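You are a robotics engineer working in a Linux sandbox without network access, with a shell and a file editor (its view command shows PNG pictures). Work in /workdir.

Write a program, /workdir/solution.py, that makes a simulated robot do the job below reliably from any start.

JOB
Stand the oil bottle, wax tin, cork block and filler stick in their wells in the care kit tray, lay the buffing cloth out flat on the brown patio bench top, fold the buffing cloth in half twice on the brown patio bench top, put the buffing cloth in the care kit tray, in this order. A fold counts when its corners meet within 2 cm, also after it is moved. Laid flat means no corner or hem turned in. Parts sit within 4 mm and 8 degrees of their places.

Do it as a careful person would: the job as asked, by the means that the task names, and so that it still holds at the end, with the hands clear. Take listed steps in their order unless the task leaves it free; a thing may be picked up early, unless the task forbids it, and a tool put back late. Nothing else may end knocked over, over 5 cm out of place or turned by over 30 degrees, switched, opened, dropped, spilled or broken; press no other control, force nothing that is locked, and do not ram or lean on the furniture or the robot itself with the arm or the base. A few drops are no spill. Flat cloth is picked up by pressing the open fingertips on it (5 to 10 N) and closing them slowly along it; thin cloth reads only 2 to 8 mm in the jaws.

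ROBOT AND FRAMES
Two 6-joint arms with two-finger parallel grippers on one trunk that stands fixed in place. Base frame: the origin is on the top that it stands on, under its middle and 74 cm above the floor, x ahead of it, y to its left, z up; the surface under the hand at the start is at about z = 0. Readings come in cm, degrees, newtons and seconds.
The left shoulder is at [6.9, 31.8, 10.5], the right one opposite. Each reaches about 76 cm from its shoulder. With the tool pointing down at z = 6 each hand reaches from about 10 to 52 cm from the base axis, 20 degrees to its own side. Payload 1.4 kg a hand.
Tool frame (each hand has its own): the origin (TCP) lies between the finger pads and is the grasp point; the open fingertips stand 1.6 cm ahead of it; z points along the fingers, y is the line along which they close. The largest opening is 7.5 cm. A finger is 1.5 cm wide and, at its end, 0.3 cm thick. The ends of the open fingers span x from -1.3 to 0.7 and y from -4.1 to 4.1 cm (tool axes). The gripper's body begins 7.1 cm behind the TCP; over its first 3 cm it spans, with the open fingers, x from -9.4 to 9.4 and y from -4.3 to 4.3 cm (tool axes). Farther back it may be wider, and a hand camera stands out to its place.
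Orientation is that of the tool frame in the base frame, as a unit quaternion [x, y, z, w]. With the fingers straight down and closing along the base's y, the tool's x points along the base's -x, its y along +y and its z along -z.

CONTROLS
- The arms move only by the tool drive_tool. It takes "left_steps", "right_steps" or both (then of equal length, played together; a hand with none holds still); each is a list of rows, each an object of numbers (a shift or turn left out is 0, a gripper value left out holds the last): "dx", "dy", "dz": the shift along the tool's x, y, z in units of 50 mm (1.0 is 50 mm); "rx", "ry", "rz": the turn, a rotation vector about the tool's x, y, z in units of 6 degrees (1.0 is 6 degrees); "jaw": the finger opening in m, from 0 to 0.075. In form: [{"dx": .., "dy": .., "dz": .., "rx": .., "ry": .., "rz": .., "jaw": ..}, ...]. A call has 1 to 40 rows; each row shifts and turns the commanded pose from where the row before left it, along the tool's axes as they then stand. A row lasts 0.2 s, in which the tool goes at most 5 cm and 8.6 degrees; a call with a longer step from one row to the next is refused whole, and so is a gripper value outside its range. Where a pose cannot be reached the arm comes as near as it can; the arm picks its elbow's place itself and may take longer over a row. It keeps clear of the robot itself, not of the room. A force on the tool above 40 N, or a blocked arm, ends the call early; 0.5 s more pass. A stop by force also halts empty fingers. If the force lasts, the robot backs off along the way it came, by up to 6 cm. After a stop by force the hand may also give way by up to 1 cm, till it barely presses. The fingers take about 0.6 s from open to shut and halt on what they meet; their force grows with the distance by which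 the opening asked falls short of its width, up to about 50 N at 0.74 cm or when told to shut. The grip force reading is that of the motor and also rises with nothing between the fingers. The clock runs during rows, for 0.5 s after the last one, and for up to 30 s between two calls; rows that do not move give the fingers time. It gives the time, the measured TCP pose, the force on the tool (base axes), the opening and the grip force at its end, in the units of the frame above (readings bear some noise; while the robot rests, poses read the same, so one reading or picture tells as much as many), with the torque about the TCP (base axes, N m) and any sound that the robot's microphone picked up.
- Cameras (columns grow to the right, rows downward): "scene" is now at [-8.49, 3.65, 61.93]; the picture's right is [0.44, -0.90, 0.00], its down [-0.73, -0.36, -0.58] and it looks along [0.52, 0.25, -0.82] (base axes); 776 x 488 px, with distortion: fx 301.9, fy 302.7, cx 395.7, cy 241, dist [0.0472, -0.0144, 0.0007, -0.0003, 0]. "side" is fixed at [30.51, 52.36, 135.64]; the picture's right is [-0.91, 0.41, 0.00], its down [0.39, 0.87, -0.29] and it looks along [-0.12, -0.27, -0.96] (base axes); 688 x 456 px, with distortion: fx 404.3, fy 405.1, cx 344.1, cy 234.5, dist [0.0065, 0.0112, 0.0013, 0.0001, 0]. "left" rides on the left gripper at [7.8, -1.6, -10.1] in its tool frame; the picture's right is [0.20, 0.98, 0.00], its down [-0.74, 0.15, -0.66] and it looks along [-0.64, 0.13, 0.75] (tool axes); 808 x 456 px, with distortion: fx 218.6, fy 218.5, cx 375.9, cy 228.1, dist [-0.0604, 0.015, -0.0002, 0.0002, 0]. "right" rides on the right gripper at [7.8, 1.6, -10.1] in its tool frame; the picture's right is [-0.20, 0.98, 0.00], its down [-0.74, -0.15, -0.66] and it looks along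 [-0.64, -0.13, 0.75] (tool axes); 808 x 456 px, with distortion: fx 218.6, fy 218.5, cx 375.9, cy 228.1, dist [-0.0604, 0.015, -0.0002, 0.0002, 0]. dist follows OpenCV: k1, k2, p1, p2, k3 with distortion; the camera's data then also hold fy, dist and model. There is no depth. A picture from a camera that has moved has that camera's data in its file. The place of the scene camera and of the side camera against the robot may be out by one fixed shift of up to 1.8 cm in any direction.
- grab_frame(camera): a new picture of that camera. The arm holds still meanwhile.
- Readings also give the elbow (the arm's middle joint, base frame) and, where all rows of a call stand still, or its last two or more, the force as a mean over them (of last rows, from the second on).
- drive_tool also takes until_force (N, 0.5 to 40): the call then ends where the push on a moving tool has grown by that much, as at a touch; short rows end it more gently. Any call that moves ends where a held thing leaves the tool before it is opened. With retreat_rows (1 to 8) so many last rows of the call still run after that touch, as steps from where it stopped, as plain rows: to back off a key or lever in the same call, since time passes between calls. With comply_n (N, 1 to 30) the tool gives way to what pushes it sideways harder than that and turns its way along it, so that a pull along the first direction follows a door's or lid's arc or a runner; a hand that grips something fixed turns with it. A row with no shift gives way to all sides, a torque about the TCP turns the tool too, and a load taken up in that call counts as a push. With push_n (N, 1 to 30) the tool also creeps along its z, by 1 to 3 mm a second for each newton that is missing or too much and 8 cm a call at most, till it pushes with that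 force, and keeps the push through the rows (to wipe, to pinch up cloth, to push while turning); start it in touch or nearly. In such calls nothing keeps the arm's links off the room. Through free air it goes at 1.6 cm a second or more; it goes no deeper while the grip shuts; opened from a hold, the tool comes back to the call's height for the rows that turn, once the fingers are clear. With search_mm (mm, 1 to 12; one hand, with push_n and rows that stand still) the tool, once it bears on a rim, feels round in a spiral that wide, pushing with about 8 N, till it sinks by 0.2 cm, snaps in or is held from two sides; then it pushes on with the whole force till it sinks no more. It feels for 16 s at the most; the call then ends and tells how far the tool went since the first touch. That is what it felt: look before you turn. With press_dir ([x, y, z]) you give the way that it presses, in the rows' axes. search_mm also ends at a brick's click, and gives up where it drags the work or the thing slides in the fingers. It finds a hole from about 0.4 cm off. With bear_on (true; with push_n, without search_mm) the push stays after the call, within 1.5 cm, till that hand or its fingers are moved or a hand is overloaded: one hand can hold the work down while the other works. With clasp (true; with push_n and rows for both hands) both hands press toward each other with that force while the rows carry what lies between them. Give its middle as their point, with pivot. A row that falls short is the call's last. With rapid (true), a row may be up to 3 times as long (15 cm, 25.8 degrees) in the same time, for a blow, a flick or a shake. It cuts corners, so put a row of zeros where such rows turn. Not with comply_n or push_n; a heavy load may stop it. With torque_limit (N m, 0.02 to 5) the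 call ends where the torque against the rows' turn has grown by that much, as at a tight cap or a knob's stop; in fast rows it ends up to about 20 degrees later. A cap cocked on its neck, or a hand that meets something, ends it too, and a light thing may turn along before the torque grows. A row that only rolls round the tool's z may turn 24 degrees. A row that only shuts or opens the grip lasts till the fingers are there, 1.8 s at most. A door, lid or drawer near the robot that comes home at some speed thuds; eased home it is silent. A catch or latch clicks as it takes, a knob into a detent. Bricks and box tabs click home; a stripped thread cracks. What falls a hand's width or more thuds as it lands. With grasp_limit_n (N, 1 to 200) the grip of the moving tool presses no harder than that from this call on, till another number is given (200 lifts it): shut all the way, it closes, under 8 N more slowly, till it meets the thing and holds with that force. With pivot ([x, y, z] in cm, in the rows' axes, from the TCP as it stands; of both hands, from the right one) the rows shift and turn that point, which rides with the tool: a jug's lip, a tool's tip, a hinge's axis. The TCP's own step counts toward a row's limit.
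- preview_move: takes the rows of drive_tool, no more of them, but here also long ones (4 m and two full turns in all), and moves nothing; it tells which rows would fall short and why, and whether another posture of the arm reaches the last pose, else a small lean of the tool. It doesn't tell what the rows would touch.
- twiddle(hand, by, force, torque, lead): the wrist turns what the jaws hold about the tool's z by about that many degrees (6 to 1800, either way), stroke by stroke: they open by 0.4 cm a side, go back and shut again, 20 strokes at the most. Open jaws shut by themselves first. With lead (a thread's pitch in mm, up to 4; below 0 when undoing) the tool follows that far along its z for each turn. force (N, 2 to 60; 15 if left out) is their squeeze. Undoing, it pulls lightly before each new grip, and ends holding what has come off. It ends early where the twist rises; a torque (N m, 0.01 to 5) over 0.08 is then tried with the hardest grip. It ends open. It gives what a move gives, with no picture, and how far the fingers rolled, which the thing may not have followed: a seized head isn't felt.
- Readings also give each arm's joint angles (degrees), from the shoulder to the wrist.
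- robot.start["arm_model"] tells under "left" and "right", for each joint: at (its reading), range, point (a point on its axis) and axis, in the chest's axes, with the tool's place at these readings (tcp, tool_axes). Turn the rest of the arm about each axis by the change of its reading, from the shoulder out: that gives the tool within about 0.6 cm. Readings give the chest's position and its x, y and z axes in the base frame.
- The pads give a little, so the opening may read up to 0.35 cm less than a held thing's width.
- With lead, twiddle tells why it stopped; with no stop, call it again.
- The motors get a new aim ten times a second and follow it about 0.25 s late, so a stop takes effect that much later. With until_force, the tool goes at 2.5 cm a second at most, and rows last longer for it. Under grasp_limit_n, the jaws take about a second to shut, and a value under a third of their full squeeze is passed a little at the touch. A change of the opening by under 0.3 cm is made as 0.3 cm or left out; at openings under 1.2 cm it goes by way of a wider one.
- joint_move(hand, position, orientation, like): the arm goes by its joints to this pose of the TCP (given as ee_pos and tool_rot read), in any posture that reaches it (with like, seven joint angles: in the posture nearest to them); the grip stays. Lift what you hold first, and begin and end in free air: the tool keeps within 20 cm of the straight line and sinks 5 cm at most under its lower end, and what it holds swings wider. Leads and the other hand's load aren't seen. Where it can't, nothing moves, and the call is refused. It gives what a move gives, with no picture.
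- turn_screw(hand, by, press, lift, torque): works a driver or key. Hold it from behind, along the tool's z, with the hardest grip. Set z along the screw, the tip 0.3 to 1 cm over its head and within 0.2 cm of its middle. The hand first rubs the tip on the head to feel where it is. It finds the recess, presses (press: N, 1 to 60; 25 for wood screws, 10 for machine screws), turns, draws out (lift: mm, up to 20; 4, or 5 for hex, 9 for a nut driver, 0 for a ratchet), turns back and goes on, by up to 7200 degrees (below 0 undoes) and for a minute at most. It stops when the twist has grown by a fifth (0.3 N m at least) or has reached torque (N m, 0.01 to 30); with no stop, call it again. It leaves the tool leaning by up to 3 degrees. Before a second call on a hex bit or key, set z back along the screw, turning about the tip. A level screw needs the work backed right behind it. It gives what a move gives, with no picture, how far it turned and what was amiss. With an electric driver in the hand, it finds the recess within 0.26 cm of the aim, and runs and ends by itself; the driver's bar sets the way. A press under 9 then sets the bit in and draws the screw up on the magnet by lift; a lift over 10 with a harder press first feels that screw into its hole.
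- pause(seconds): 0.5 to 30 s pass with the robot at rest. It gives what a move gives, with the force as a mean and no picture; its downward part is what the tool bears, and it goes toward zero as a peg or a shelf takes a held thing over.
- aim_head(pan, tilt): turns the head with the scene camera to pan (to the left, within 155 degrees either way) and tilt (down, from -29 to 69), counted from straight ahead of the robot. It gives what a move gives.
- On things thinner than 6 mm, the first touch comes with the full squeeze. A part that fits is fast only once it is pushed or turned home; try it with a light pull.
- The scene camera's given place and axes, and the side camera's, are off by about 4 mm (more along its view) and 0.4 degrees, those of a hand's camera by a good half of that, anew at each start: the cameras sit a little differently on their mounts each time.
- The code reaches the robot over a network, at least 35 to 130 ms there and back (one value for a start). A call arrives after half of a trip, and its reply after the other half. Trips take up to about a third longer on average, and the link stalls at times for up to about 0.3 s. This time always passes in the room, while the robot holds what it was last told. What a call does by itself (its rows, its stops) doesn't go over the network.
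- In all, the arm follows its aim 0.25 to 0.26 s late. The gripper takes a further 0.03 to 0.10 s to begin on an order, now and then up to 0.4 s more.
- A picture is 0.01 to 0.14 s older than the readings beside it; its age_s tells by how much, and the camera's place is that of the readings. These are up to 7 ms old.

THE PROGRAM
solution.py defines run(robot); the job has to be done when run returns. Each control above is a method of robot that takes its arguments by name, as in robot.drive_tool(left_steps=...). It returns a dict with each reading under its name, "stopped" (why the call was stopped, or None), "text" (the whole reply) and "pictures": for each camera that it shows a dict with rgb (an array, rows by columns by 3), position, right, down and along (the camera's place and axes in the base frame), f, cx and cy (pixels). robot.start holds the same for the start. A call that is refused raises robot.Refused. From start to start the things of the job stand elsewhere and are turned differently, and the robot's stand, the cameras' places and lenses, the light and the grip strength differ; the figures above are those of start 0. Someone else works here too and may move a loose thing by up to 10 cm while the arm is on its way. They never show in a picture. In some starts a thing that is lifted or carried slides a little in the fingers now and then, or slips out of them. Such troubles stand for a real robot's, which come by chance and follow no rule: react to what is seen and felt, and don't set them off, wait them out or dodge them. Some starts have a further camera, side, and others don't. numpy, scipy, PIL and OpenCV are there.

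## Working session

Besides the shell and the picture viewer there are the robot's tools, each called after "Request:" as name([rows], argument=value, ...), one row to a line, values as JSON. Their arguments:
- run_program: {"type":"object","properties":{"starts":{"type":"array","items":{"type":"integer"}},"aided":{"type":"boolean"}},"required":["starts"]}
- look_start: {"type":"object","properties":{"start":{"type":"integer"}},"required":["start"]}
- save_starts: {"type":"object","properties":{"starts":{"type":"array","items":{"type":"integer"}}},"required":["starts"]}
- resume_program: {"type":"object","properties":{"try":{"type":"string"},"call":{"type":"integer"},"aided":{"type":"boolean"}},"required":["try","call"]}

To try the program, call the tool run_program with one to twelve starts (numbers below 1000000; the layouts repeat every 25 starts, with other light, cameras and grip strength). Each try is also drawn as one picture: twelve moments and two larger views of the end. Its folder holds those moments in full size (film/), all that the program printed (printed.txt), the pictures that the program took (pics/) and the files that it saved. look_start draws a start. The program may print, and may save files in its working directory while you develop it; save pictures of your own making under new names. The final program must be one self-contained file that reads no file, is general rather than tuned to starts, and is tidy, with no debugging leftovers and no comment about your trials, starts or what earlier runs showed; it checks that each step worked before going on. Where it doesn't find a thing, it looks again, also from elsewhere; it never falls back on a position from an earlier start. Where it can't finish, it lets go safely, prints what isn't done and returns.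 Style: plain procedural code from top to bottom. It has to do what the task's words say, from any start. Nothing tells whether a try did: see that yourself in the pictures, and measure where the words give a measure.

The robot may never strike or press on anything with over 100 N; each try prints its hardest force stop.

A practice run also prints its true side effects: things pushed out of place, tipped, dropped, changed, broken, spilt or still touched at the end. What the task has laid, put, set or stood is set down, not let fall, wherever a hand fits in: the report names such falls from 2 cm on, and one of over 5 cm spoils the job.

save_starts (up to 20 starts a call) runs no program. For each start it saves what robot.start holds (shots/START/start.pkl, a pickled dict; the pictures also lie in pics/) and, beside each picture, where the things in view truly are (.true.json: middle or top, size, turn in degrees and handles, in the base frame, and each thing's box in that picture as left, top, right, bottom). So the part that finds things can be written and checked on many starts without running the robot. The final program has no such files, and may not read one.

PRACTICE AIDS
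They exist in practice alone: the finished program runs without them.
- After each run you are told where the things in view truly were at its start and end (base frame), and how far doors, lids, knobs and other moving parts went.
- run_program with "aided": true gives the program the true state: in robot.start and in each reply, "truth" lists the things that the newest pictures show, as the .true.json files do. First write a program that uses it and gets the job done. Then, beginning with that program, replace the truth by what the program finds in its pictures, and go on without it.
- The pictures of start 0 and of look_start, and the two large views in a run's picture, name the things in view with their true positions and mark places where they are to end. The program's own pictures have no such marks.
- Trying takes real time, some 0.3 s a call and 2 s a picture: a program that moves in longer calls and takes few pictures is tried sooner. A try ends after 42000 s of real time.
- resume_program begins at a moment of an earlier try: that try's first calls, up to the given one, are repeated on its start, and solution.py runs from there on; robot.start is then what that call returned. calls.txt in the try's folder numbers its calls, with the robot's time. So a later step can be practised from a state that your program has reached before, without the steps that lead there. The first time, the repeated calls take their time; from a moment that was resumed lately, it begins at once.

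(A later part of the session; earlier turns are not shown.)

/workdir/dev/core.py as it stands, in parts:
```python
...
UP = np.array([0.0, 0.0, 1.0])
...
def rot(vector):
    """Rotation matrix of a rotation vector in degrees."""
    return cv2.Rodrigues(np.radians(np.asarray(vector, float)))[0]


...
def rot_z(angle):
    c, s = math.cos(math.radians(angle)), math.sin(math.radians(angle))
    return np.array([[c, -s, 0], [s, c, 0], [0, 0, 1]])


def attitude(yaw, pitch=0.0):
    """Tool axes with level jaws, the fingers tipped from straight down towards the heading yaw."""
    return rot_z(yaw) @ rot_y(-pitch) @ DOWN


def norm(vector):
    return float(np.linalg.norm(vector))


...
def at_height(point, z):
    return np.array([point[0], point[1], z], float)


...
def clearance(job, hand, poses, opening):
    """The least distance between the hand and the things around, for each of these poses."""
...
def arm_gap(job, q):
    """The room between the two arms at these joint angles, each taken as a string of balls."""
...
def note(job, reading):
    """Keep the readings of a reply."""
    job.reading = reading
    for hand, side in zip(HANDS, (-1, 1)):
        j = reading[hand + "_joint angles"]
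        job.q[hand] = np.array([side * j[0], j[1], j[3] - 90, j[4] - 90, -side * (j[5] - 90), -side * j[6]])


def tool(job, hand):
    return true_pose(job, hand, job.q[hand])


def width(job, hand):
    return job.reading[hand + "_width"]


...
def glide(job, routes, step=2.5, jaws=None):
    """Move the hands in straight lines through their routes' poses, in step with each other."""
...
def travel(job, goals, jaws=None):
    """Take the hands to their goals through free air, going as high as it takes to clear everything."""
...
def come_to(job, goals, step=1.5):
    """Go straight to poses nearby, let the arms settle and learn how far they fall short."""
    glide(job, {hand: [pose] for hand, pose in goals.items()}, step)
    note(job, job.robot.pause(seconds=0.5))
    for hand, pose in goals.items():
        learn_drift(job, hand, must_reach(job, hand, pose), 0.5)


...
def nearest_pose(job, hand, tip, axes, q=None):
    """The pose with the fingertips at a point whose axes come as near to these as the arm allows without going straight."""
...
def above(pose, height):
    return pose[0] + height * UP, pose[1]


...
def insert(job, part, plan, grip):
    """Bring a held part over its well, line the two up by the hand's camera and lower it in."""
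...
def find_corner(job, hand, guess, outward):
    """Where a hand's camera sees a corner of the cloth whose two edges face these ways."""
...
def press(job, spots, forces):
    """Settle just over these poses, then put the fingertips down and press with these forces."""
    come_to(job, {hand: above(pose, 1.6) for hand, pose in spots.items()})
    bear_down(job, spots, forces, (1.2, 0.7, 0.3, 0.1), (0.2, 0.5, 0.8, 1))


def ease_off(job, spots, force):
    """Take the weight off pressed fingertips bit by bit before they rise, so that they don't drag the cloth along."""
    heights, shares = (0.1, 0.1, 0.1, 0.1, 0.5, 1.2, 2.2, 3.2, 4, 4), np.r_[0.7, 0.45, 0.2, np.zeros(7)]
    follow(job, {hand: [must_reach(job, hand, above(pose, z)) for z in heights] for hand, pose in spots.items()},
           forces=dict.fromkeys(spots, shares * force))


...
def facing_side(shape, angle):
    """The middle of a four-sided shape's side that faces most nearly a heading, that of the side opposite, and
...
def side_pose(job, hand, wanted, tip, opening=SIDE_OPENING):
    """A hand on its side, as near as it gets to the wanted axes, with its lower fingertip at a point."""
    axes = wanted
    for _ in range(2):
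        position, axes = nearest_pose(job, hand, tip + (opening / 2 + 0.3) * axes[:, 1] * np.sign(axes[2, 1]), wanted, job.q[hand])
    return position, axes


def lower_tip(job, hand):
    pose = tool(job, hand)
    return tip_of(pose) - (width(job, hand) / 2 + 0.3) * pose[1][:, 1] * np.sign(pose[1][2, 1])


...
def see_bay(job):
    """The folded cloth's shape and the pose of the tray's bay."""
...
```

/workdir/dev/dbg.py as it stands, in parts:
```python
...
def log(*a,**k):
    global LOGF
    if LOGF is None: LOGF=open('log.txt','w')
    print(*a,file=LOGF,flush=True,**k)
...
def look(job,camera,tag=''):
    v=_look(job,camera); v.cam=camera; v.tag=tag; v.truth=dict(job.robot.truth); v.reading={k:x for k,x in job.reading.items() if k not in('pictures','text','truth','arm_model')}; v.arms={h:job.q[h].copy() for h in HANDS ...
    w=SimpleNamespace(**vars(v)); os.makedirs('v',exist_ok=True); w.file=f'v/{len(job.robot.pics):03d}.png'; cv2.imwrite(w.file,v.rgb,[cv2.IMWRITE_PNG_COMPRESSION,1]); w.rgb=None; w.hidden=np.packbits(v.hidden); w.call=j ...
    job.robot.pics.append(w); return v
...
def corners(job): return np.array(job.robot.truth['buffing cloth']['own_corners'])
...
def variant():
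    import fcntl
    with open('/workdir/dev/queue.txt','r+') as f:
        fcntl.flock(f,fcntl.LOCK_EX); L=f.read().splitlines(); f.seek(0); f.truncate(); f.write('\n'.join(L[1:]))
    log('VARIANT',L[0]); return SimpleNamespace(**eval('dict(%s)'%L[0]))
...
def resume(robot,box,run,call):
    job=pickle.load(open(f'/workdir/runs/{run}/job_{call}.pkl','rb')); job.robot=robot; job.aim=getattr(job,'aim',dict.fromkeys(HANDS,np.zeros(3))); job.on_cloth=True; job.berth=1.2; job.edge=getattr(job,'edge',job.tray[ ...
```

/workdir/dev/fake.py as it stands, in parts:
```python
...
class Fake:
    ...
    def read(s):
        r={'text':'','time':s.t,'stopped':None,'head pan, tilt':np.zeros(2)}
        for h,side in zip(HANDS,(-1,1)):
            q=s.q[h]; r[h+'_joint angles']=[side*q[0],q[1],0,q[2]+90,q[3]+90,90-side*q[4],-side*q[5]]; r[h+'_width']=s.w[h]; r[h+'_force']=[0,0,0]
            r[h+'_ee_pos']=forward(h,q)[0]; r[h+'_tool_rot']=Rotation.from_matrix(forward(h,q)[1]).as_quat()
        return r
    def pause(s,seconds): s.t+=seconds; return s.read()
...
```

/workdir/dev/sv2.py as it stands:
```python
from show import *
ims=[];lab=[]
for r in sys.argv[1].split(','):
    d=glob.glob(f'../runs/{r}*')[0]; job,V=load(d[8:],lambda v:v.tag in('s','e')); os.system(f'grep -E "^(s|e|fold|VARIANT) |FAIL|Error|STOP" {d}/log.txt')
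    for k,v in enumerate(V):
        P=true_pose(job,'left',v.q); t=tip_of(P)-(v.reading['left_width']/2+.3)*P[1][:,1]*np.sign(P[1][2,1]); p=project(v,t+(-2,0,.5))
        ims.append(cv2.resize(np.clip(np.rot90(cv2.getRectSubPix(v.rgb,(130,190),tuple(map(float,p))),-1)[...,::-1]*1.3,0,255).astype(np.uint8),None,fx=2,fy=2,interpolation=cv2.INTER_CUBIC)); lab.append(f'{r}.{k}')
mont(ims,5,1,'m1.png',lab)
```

View /workdir/dev/m1.png

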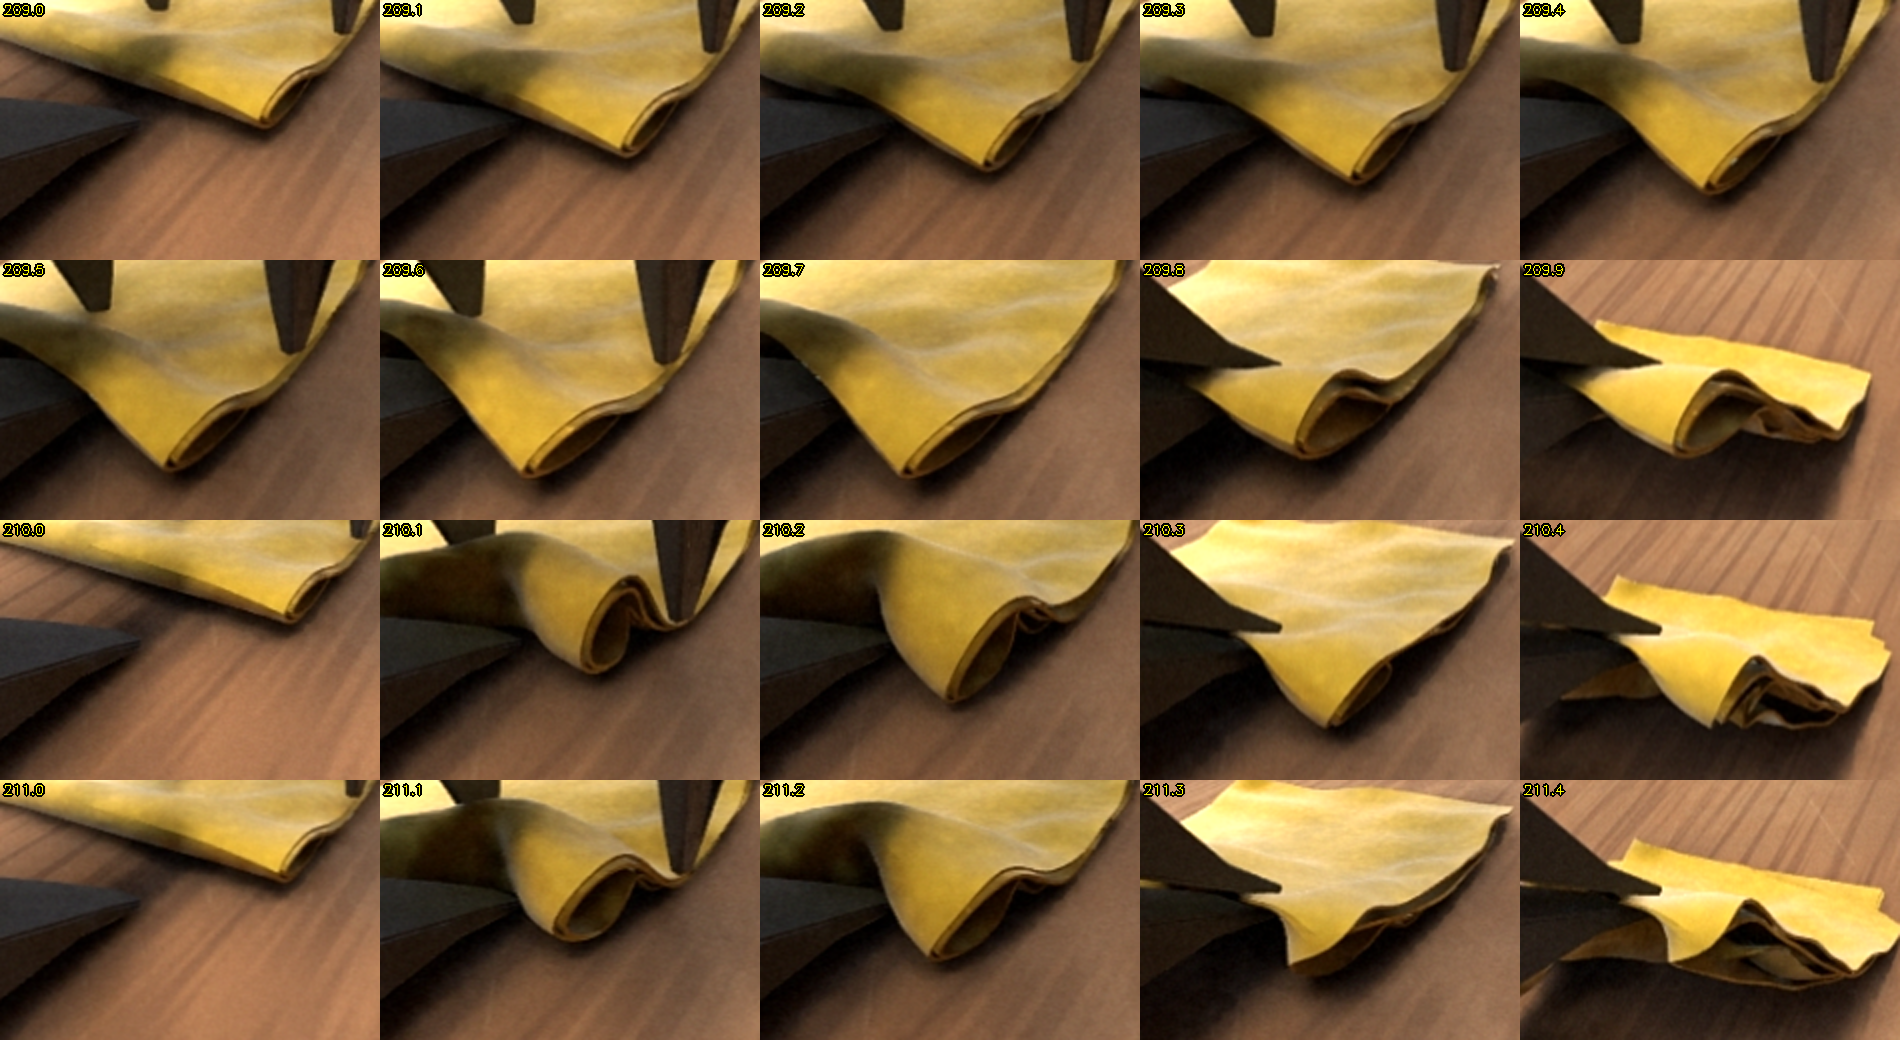

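```bash
cd /workdir/dev; cat src/20_hand.py; cat t150.py | head -30; cat fake.py | head -50
```

```text
# --------------------------------------------------------------------------- the hand's shape


def box_corners(xs, ys, zs):
    return np.array([(x, y, z) for x in xs for y in ys for z in zs], float)


def finger_corners(side, opening):
    """The corners of a finger in the tool's frame: four at its tip, then four at its root."""
    inner = side * opening / 2
    return np.r_[box_corners((-1.2, 0.6), (inner, inner + side * 0.35), (1.6,)),
                 box_corners((-6.2, 1.8), (inner, inner + side * 2.1), (-6.6,))]


def hide_hand(view, mount, opening):
    """Mark the pixels that show the camera's own gripper."""
    body = box_corners((-9.4, 1.2), (-6.0, 6.0), (-7.1, -9.0))
    mask = np.zeros(view.hidden.shape, np.uint8)
    for corners in (finger_corners(1, opening), finger_corners(-1, opening), body):
        cv2.fillConvexPoly(mask, cv2.convexHull(project(view, corners, mount).astype(np.int32)), 1)
    view.hidden = cv2.dilate(mask, np.ones((17, 17))) > 0
    view.hidden[int(project(view, body, mount)[:, 1].min()) + 40:] = True


def hand_points(job, hand, opening):
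    """Points all over the fingers, what they hold, the gripper's body and its camera, in the tool's frame."""
    points = [job.load[hand], box_corners(np.linspace(-9.4, 1.2, 7), np.linspace(-4.8, 4.8, 7), (-7.1, -10.0, -13.0)),
              box_corners((-8.0, -4.4, -0.8), (-3.5, 0.0, 3.5), (-16.0, -19.0)),
              job.mount[hand][0] + box_corners(*[(-1.7, 0.0, 1.7)] * 3)]
    for side in (-1, 1):
        tip, root = finger_corners(side, opening).reshape(2, 4, 3)
        for share in np.linspace(0, 1, 8):
            level = tip + (root - tip) * share
            points += [level, (level[:2] + level[2:]) / 2]
    return np.concatenate(points)


def distance_to(thing, points):
    """How far points are from a thing: a cylinder or a box, with its pose at the middle of its foot."""
    local = (points - thing.pose[0]) @ thing.pose[1]
    if len(thing.size) == 1:
        beyond = np.stack([np.linalg.norm(local[..., :2], axis=-1) - thing.size[0],
                           np.abs(local[..., 2] - thing.height / 2) - thing.height / 2], -1)
    else:
        beyond = np.abs(local) - (*thing.size, thing.height)
    return np.linalg.norm(np.maximum(beyond, 0), axis=-1) + np.minimum(beyond.max(-1), 0)


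def obstacles(job):
    """The camera's pole, the arms' feet, the tray's walls and the parts as far as they are known, these with a berth."""
    things = [SimpleNamespace(pose=(at_height(centre, 0), np.eye(3)), size=(radius,), height=height) for centre, radius, height in (
        ((0, 0), 2.5, 70.0), ((0, 0), 5.0, 14.0), (ARM_BASE["left"], 7.4, 17.0), (ARM_BASE["right"], 7.4, 17.0))]
    things += [SimpleNamespace(pose=compose(job.tray, (at_height(centre, 0), np.eye(3))), size=half, height=TRAY_HEIGHT)
               for centre, half in TRAY_WALLS if job.tray]
    return things + [SimpleNamespace(pose=job.places[part.name], size=np.add(part.size, 0.4), height=part.height + 0.5)
                     for part in PARTS if part.name in job.places]


def wrist_motor(q, pose):
    """The middle of the motor that stands out from the wrist."""
    return place_points(pose, -TOOL_OFFSET) + rot_z(q[0]) @ rot_y(sum(q[1:4])) @ (5.6, 0, -0.9)


def clearance(job, hand, poses, opening):
    """The least distance between the hand and the things around, for each of these poses."""
    points = hand_points(job, hand, opening)
    may_touch = (points[:, 2] > -3) & (np.arange(len(points)) >= len(job.load[hand]))
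    points = np.array([place_points(pose, points) for pose in poses])
    joints = [inverse(hand, pose) for pose in poses]
    motors = np.array([pose[0] + 30 * UP if q is None else wrist_motor(q, pose) for q, pose in zip(joints, poses)])
    return np.min([points[:, ~may_touch, 2].min(1)] + [np.minimum(distance_to(thing, points).min(1), distance_to(thing, motors) - 3.4)
                                                       for thing in obstacles(job)], axis=0)


def arm_gap(job, q):
    """The room between the two arms at these joint angles, each taken as a string of balls."""
    radii, clouds = np.r_[[5.0] * 7, 7.0, 6.5, 5.5, [4.5] * 3, 3.7, 4.2, 4.2, 4.0, 3.7, 2.6, 2.2], []
    for hand in HANDS:
        elbow, wrist, pose = chain(hand, q[hand])
        gripper = [(-4.4, 0, -16.6), (-4.4, 0, -12.1), (-4.4, 0, -8.1), (-2, 0, -4.1), (0, 0, 0), job.mount[hand][0]]
        clouds.append(np.r_[np.linspace(ARM_BASE[hand] + SHOULDER_OUT * rot_z(q[hand][0])[:, 0], elbow, 7),
                            np.linspace(elbow, wrist, 7)[1:], [wrist_motor(q[hand], pose)], place_points(pose, gripper)])
    return (np.linalg.norm(clouds[0][:, None] - clouds[1], axis=-1) - radii[:, None] - radii).min()
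from fake import *
import dbg; dbg.log=lambda *a,**k:None
core.find_corner=lambda job,hand,g,o:at_height(g,0)
for tray,yaw in (((27.5,12),0),((27.,12),0),((32.5,22),0)):
    job=pickle.load(open('../runs/195_start130/job_70.pkl','rb')); job.trace=lambda *a,**k:None; job.hook=lambda *a:None; F=Fake(job); job.tray=(np.array([*tray,0.]),rot_z(yaw)); true_parts(job); job.edge=tray[0]+30; job.berth=-5
    def see(tag): R=np.vstack(F.rows); F.rows=[]; print(tray,tag,'gap,clL,clR',R[:,6:9].min(0).round(1),'at',R[R[:,7].argmin(),:3].round(),R[R[:,8].argmin(),3:6].round(),'tilt',R[:,9:].max(0).round())
    bay=compose(job.tray,(at_height(BAY_CENTRE,0),np.eye(3))); ready=np.array([max(bay[0][0], 26.5), min(bay[0][1] - 30, -15.5)]); park(job); take_fold(job,ready,90); see('take'); draw_in(job,bay); see('in')
    P=place_points(tool(job,'left'),hand_points(job,'left',2.2)); print([round(distance_to(t,P).min(),1) for t in obstacles(job)])
    park(job); see('park')
"""kinematic stand-in for the robot"""
from dbg import *
class Fake:
    def __init__(s,job):
        s.cmd={h:forward(h,job.q[h]) for h in HANDS}; s.q={h:job.q[h].copy() for h in HANDS}; s.w={h:4. for h in HANDS}; s.t=0; s.calls=0; s.rows=[]; s.pics=[SimpleNamespace(cam='scene')]; s.job=job; s.worst={}
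        job.command=dict(s.cmd); job.robot=s; note(job,s.read())
    def read(s):
        r={'text':'','time':s.t,'stopped':None,'head pan, tilt':np.zeros(2)}
        for h,side in zip(HANDS,(-1,1)):
            q=s.q[h]; r[h+'_joint angles']=[side*q[0],q[1],0,q[2]+90,q[3]+90,90-side*q[4],-side*q[5]]; r[h+'_width']=s.w[h]; r[h+'_force']=[0,0,0]
            r[h+'_ee_pos']=forward(h,q)[0]; r[h+'_tool_rot']=Rotation.from_matrix(forward(h,q)[1]).as_quat()
        return r
    def pause(s,seconds): s.t+=seconds; return s.read()
    def drive_tool(s,left_steps=None,right_steps=None,**k):
        n=len(left_steps or right_steps); s.calls+=1; s.t+=.5+.2*n; rows=[]
        for i in range(n):
            for h,st in zip(HANDS,(left_steps,right_steps)):
                if st:
                    w=st[i]; s.cmd[h]=compose(s.cmd[h],(5*np.array([w.get(k,0) for k in('dx','dy','dz')]),rot(6*np.array([w.get(k,0) for k in('rx','ry','rz')]))))
                    if 'jaw' in w: s.w[h]=max(.24,100*w['jaw'])
            for h in HANDS:
                c=inverse(h,s.cmd[h])
                if c is None: print('BEYOND',h,s.cmd[h][0])
                else: s.q[h]=c-np.clip(c-s.q[h],-FRICTION_LAG,FRICTION_LAG)
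            q=s.q; P={h:true_pose(s.job,h,q[h]) for h in HANDS}
            rows.append(np.r_[tip_of(P['left']),tip_of(P['right']),arm_gap(s.job,q),[clearance(s.job,h,[P[h]],s.w[h])[0] for h in HANDS],[math.degrees(math.acos(min(1,-P[h][1][2,2]))) for h in HANDS]])
        s.rows.append(np.array(rows)); return s.read()
def shape_of(poly,cell=.2):
    ground=grid_points((-25,75),(-75,100),cell,.2); mask=np.zeros(ground.shape[:2],np.uint8)
    cv2.fillPoly(mask,[np.round((np.array(poly)-ground[0,0,:2])/cell).astype(np.int32)[:,::-1]],1)
    contour=cv2.findContours(mask,cv2.RETR_EXTERNAL,cv2.CHAIN_APPROX_NONE)[0][0]; points=ground[mask>0][:,:2]
    return SimpleNamespace(outline=ground[contour[:,0,1],contour[:,0,0],:2],points=points,middle=points.mean(0),cover=len(points)*(cell/35)**2,cell=cell,origin=ground[0,0,:2],level=.2,depth=cv2.distanceTransform(mask,cv2.DIST_L2,5)*cell)
def fake_job(run='033_start3'):
    job=pickle.load(open(f'/workdir/runs/{run}/job_parts.pkl','rb')); job.failed_spots=[]; job.trace=print; job.hook=lambda *a:None; Fake(job); return job
core.stretch=lambda job:hands_apart(job)
core.aim_by_cloth=lambda *a:None; core.cloth_reach=lambda *a:[17.5,17.5]
import dbg; dbg.log=print
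```

```bash
cd /workdir/dev; cat > x_s8.py <<'E'
import sys; sys.path.insert(0,'/workdir/dev')
from dbg import *
CONT=[[(-2.4,-.5)],[(-1.6,-.5),(1,-.4),(2.5,-.2)]]
HARD=[[(-2.4,-1.1)],[(-1.6,-1.1),(1,-1),(2.5,-.8)]]
STEP=[[(-1.6,-.5)],[(-.5,-.5)],[(.3,-.4)],[(1,-.4)],[(1.7,-.3)],[(2.5,-.2)]]
RATCH=[[(-2.4,-.5)],[(-.5,-.5),(-1.1,-.5),(.5,-.5),(-.1,-.5),(1.5,-.4),(.9,-.4),(2.5,-.2)]]
WIG=[[(-2.4,-.5)],[(-1.4,-.5,.6),(-.6,-.5,-.6),(.2,-.5,.6),(1,-.5,-.6),(1.8,-.4,.6),(2.5,-.2,0)]]
DIAG=[[(-2.4,-.5,-4)],[(-1.6,-.5,-4),(2.5,-.3,0)]]
@guarded
def run(robot,box):
    v=variant(); job=resume(robot,box,v.run,v.call)
    shape,bay=see_bay(job); fold0,hems,angle=facing_side(shape,90); o=np.argsort(corners(job)[:,2]); job.berth=-5; job.trace=lambda *a,**k:None
    def see(tag,cam='left'):
        look(job,cam,tag); C=corners(job); t=lower_tip(job,'left'); log(tag,t.round(1),'w',width(job,'left'),'B',C[o[0]],*((C[o]-C[o[0]])[1:]).round(1),'MAX %.1f'%max(norm(a-b) for a in C for b in C),job.reading['left_force'])
    out,along,_=rot_z(angle).T; fold0=at_height(fold0,0); corner=fold0+8.75*along; first=True
    for legs,off,tilt,pn in v.T:
        fold=fold0+off*along; axes=rot(tilt*along)@attitude(angle-90)
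        F=lambda d,z,s=0:side_pose(job,'left',axes,fold-d*out+z*UP+s*along)
        P=lambda:{'right':nearest_pose(job,'right',fold-pn*out+.4*UP,attitude(angle,25 if pn>5 else 35))}
        if first:
            travel(job,{'left':F(-3,3.5),'right':above(P()['right'],3)},{'left':4.5,'right':7.5}); note(job,robot.pause(seconds=.5))
            d=(find_corner(job,'left',corner,(out,along))-fold)@out*out; log('fold',fold,d); fold0=fold0+d; fold=fold+d; first=False
        pin=P(); L=globals()[legs]
        press(job,pin,{'right':4.}); come_to(job,{'left':F(-3,1,*L[0][0][2:])}); c0=find_corner(job,'left',corner,(out,along))
        for leg in L: glide(job,{'left':[F(*p) for p in leg]},.5)
        log('s',legs,off,tilt,pn,'tilt',round(math.degrees(math.acos(-tool(job,'left')[1][2,2]))),'c0',c0,'gap',round(arm_gap(job,job.q),1)); see('s')
        glide(job,{'left':[F(-3,.3),F(-3.5,1.5)]},1); ease_off(job,pin,4.)
E
cp x_s8.py ../solution.py
cat > queue.txt <<'E'
run='207_start190',call=423,T=[('CONT',4.5,70,6.5),('CONT',3.8,70,6.5),('STEP',4.5,62,6.5),('STEP',3.8,62,6.5),('HARD',4.5,62,6.5),('RATCH',4.5,62,6.5),('WIG',4.5,62,6.5),('DIAG',4.5,62,6.5),('CONT',4.5,68,4),('CONT',4.5,62,6.5)]
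E
```

```text
(no output)
```

Request:
resume_program(try="207_start190", call=423, aided=true)

```text
start 190: the program ran to its end; ended at 1026 s after 122 calls; force stops 0; side effects: none; picture: runs/212_start190/film.png
truly, at the start (base frame, cm): worktop oil bottle middle [53.3, 17.5, 5.2], turned 167.0 degrees; wax tin middle [60.2, 29.5, 1.9], turned -121.0 degrees; cork block middle [54.7, -10.0, 1.9], turned 130.0 degrees; filler stick middle [46.7, -6.7, 3.4], turned -79.0 degrees; buffing cloth middle [8.0, 64.9, 1.9], its own corners [[20.4, 67.6, 0.6], [8.2, 70.4, 0.1], [-4.0, 70.7, 0.1], [2.9, 55.6, 0.1]], 23% lying open; brown patio bench top top [27.0, -15.0, 0.0], turned -90.0 degrees; care kit tray top [28.6, 17.0, 0.6], turned -90.0 degrees; care kit tray middle [32.5, 17.0, 1.8], turned 90.0 degrees
truly, at the end (base frame, cm): worktop oil bottle middle [44.6, 8.3, 5.8], turned 143.0 degrees; wax tin middle [44.6, 14.9, 2.5], turned -169.0 degrees; cork block middle [44.6, 22.1, 2.5], turned -91.0 degrees; filler stick middle [44.6, 26.9, 4.0], turned -57.0 degrees; buffing cloth middle [28.7, -24.7, 0.5], its own corners [[20.9, -33.4, 0.6], [21.6, -33.5, 0.1], [21.9, -33.8, 0.2], [21.1, -33.4, 0.2]], 26% lying open; brown patio bench top top [27.0, -15.0, 0.0], turned -90.0 degrees; care kit tray top [28.5, 17.0, 0.6], turned -90.0 degrees; care kit tray middle [32.5, 17.0, 1.8], turned 90.0 degrees; care kit carton middle [4.5, -61.0, 5.5], turned 96.0 degrees
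```

```bash
cd /workdir/dev; python3 sv2.py 212
```

```text
VARIANT run='207_start190',call=423,T=[('CONT',4.5,70,6.5),('CONT',3.8,70,6.5),('STEP',4.5,62,6.5),('STEP',3.8,62,6.5),('HARD',4.5,62,6.5),('RATCH',4.5,62,6.5),('WIG',4.5,62,6.5),('DIAG',4.5,62,6.5),('CONT',4.5,68,4),('CONT',4.5,62,6.5)]
fold [ 24.75 -16.04   0.  ] [ 0.05 -0.95 -0.  ]
s CONT 4.5 70 6.5 tilt 70 c0 [ 21.45 -17.29   0.  ] gap -1.0
s [ 25.1 -19.5   0.2] w 4.45 B [ 21.3 -32.9   0.1] [ 0.2 -0.3  0.1] [-0.6  0.3  0.1] [-0.7  0.1  0.6] MAX 1.1 [-2.3, 6.2, 3.0]
s CONT 3.8 70 6.5 tilt 70 c0 [ 22.25 -17.39   0.  ] gap -1.0
s [ 25.9 -19.4   0.2] w 4.45 B [ 21.3 -33.    0.1] [ 0.2 -0.2  0.1] [-0.6  0.3  0.1] [-0.7  0.2  0.6] MAX 1.1 [-1.8, 5.2, 2.1]
s STEP 4.5 62 6.5 tilt 62 c0 [ 21.96 -18.02   0.  ] gap -1.4
s [ 25.1 -19.5   0.2] w 4.45 B [ 21.2 -33.1   0.1] [ 0.3 -0.2  0.1] [-0.5  0.3  0.1] [-0.6  0.2  0.6] MAX 1.1 [-3.5, 6.9, 1.5]
s STEP 3.8 62 6.5 tilt 62 c0 [ 22.06 -17.68   0.  ] gap -1.3
s [ 25.9 -19.4   0.2] w 4.45 B [ 21.2 -33.1   0.1] [ 0.3 -0.3  0.1] [-0.5  0.3  0.1] [-0.6  0.1  0.6] MAX 1.1 [-3.0, 6.1, 1.6]
s HARD 4.5 62 6.5 tilt 63 c0 [ 21.66 -17.81   0.  ] gap -1.5
s [ 25.6 -19.6   0.1] w 4.45 B [ 21.2 -33.2   0.1] [ 0.3 -0.2  0.1] [-0.5  0.3  0.1] [-0.6  0.1  0.6] MAX 1.1 [-2.0, 7.7, 2.7]
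s RATCH 4.5 62 6.5 tilt 63 c0 [ 21.7  -18.07   0.  ] gap -1.4
s [ 25.1 -19.5   0.2] w 4.45 B [ 21.3 -33.3   0.1] [ 0.2 -0.2  0.1] [-0.6  0.3  0.1] [-0.7  0.2  0.6] MAX 1.1 [-2.2, 6.0, 1.9]
s WIG 4.5 62 6.5 tilt 63 c0 [ 21.71 -18.18   0.  ] gap -1.4
s [ 25.3 -19.4   0.2] w 4.45 B [ 21.3 -33.3   0.1] [ 0.2 -0.2  0.1] [-0.6  0.3  0.1] [-0.7  0.2  0.6] MAX 1.1 [-4.0, 5.2, 1.5]
s DIAG 4.5 62 6.5 tilt 62 c0 [ 21.32 -17.79   0.  ] gap -1.3
s [ 25.4 -19.3   0.2] w 4.45 B [ 21.3 -33.3   0.1] [ 0.2 -0.2  0.1] [-0.6  0.2  0.1] [-0.7  0.1  0.5] MAX 1.0 [-1.5, 7.4, 3.3]
s CONT 4.5 68 4 tilt 68 c0 [ 21.58 -17.55   0.  ] gap -2.0
s [ 25.1 -19.2   0.1] w 4.45 B [ 21.6 -33.5   0.1] [ 0.3 -0.2  0.1] [-0.5  0.2  0.1] [-0.7  0.1  0.5] MAX 1.1 [-2.4, 6.2, 2.4]
s CONT 4.5 62 6.5 tilt 62 c0 [ 22.25 -18.59   0.  ] gap -1.5
s [ 25.1 -19.4   0.3] w 4.45 B [ 21.6 -33.5   0.1] [ 0.3 -0.3  0.1] [-0.5  0.1  0.1] [-0.7  0.1  0.5] MAX 1.1 [-2.2, 5.6, 1.8]
```

View /workdir/dev/m1.png

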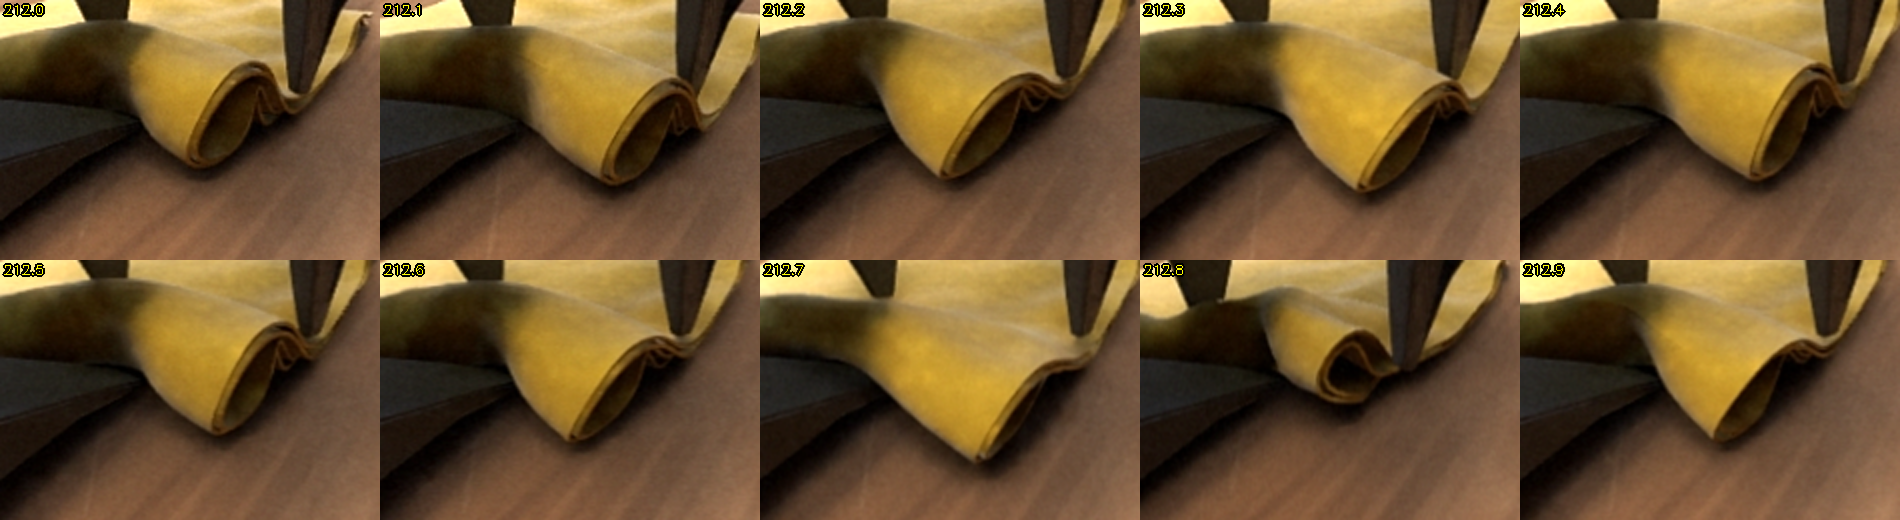

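```bash
cd /workdir/dev; python3 - <<'E'
s=open('x_s8.py').read()
s=s.replace("@guarded","""def Z(*pts,z=-.5): return [[(-2.4,z,pts[0][1])],[(d,z,s) for d,s in pts]]
ZIG2=Z((-1.8,0),(.3,-4),(2.5,0)); ZIG3=Z((-1.8,-4),(-.5,1),(1,-4),(2.5,0)); DIAG8=Z((-1.8,-7),(2.5,0)); ZIG4=Z((-1.8,1),(-.7,-3),(.4,1),(1.5,-3),(2.5,0)); LATE=Z((-1.8,0),(2,0),(2,-4),(2.5,0))
@guarded""")
s=s.replace("for leg in L: glide(job,{'left':[F(*p) for p in leg]},.5)","log('s clear',clearance(job,'left',[F(*p) for p in L[-1]],4.5).round(1))\n        for leg in L: glide(job,{'left':[F(*p) for p in leg]},.5 if len(leg)<2 else .8)")
open('x_s8.py','w').write(s)
E
cp x_s8.py ../solution.py
cat > queue.txt <<'E'
run='207_start190',call=423,T=[('ZIG2',4.5,62,6.5),('DIAG',4.5,62,6.5),('ZIG3',4.5,62,6.5),('DIAG8',4.5,62,6.5),('CONT',4.5,62,6.5),('ZIG2',4.5,68,6.5),('ZIG4',4.5,62,6.5),('LATE',4.5,62,6.5),('ZIG2',4.5,62,6.5),('ZIG3',4.5,68,6.5)]
E
```

```text
(no output)
```

Request:
resume_program(try="207_start190", call=423, aided=true)

```text
start 190: the program ran to its end; ended at 1022 s after 114 calls; force stops 0; side effects: none; picture: runs/213_start190/film.png
truly, at the start (base frame, cm): worktop oil bottle middle [53.3, 17.5, 5.2], turned 167.0 degrees; wax tin middle [60.2, 29.5, 1.9], turned -121.0 degrees; cork block middle [54.7, -10.0, 1.9], turned 130.0 degrees; filler stick middle [46.7, -6.7, 3.4], turned -79.0 degrees; buffing cloth middle [8.0, 64.9, 1.9], its own corners [[20.4, 67.6, 0.6], [8.2, 70.4, 0.1], [-4.0, 70.7, 0.1], [2.9, 55.6, 0.1]], 23% lying open; brown patio bench top top [27.0, -15.0, 0.0], turned -90.0 degrees; care kit tray top [28.6, 17.0, 0.6], turned -90.0 degrees; care kit tray middle [32.5, 17.0, 1.8], turned 90.0 degrees
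truly, at the end (base frame, cm): worktop oil bottle middle [44.6, 8.3, 5.8], turned 143.0 degrees; wax tin middle [44.6, 14.9, 2.5], turned -169.0 degrees; cork block middle [44.6, 22.1, 2.5], turned -91.0 degrees; filler stick middle [44.6, 26.9, 4.0], turned -57.0 degrees; buffing cloth middle [28.5, -24.5, 0.4], its own corners [[20.6, -33.1, 0.7], [21.2, -33.3, 0.1], [21.5, -33.5, 0.2], [20.6, -33.0, 0.2]], 26% lying open; brown patio bench top top [27.0, -15.0, 0.0], turned -90.0 degrees; care kit tray top [28.5, 17.0, 0.6], turned -90.0 degrees; care kit tray middle [32.5, 17.0, 1.8], turned 90.0 degrees; care kit carton middle [4.5, -61.0, 5.5], turned 96.0 degrees
```

```bash
cd /workdir/dev; python3 sv2.py 213
```

```text
VARIANT run='207_start190',call=423,T=[('ZIG2',4.5,62,6.5),('DIAG',4.5,62,6.5),('ZIG3',4.5,62,6.5),('DIAG8',4.5,62,6.5),('CONT',4.5,62,6.5),('ZIG2',4.5,68,6.5),('ZIG4',4.5,62,6.5),('LATE',4.5,62,6.5),('ZIG2',4.5,62,6.5),('ZIG3',4.5,68,6.5)]
fold [ 24.75 -16.04   0.  ] [ 0.05 -0.86 -0.  ]
s clear [0.8 0.8 0.8]
s ZIG2 4.5 62 6.5 tilt 63 c0 [ 21.39 -17.29   0.  ] gap -1.6
s [ 25.2 -19.6   0.2] w 4.45 B [ 21.3 -32.9   0.1] [ 0.2 -0.3  0.1] [-0.6  0.3  0.1] [-0.7  0.2  0.6] MAX 1.1 [3.4, -2.2, 0.5]
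s clear [0.8 1. ]
s DIAG 4.5 62 6.5 tilt 62 c0 [ 21.51 -16.96   0.  ] gap -1.4
s [ 25.3 -19.3   0.1] w 4.45 B [ 21.3 -32.9   0.1] [ 0.2 -0.3  0.1] [-0.6  0.3  0.1] [-0.7  0.1  0.6] MAX 1.1 [-2.6, 6.6, 2.8]
s clear [0.8 0.8 0.8 0.8]
s ZIG3 4.5 62 6.5 tilt 63 c0 [ 21.45 -17.     0.  ] gap -1.6
s [ 26.  -19.6   0.2] w 4.44 B [ 21.2 -33.    0.1] [ 0.3 -0.2  0.1] [-0.5  0.3  0.1] [-0.6  0.2  0.6] MAX 1.1 [3.9, -3.3, -1.3]
s clear [0.8 0.8]
s DIAG8 4.5 62 6.5 tilt 63 c0 [ 20.55 -17.07   0.  ] gap -1.6
s [ 25.6 -19.6   0.1] w 4.45 B [ 21.2 -33.    0.1] [ 0.3 -0.3  0.1] [-0.5  0.3  0.1] [-0.6  0.1  0.6] MAX 1.1 [1.8, 1.3, 4.2]
s clear [0.8 0.9 1.1]
s CONT 4.5 62 6.5 tilt 62 c0 [ 21.26 -17.48   0.  ] gap -1.4
s [ 25.1 -19.5   0.2] w 4.45 B [ 21.2 -33.1   0.1] [ 0.3 -0.2  0.1] [-0.5  0.3  0.1] [-0.6  0.2  0.6] MAX 1.1 [-3.0, 7.1, 2.4]
s clear [0.3 0.3 0.3]
s ZIG2 4.5 68 6.5 tilt 69 c0 [ 21.4  -17.38   0.  ] gap -1.1
s [ 25.3 -19.4   0.2] w 4.45 B [ 21.2 -33.1   0.1] [ 0.3 -0.3  0.1] [-0.5  0.3  0.1] [-0.6  0.1  0.6] MAX 1.1 [3.6, -3.1, -0.6]
s clear [0.8 0.8 0.8 0.8 0.8]
s ZIG4 4.5 62 6.5 tilt 63 c0 [ 21.13 -17.92   0.  ] gap -1.8
s [ 25.8 -19.6   0.3] w 4.45 B [ 21.2 -33.2   0.1] [ 0.3 -0.2  0.1] [-0.5  0.3  0.1] [-0.6  0.2  0.6] MAX 1.1 [4.7, -3.2, -1.7]
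s clear [0.8 0.8 0.8 0.8]
s LATE 4.5 62 6.5 tilt 63 c0 [ 21.05 -17.46   0.  ] gap -1.6
s [ 26.  -19.7   0.3] w 4.45 B [ 21.2 -33.2   0.1] [ 0.3 -0.2  0.1] [-0.5  0.3  0.1] [-0.6  0.2  0.6] MAX 1.1 [6.2, -3.5, -1.7]
s clear [0.8 0.8 0.8]
s ZIG2 4.5 62 6.5 tilt 63 c0 [ 20.99 -17.46   0.  ] gap -1.6
s [ 25.6 -19.5   0.3] w 4.45 B [ 21.2 -33.2   0.1] [ 0.3 -0.3  0.1] [-0.5  0.3  0.1] [-0.6  0.1  0.6] MAX 1.1 [3.9, -3.1, -0.3]
s clear [0.3 0.3 0.3 0.3]
s ZIG3 4.5 68 6.5 tilt 69 c0 [ 21.24 -17.39   0.  ] gap -1.3
s [ 26.  -19.5   0.2] w 4.44 B [ 21.2 -33.3   0.1] [ 0.3 -0.2  0.1] [-0.6  0.3  0.1] [-0.7  0.2  0.6] MAX 1.2 [4.7, -0.8, -0.6]
```

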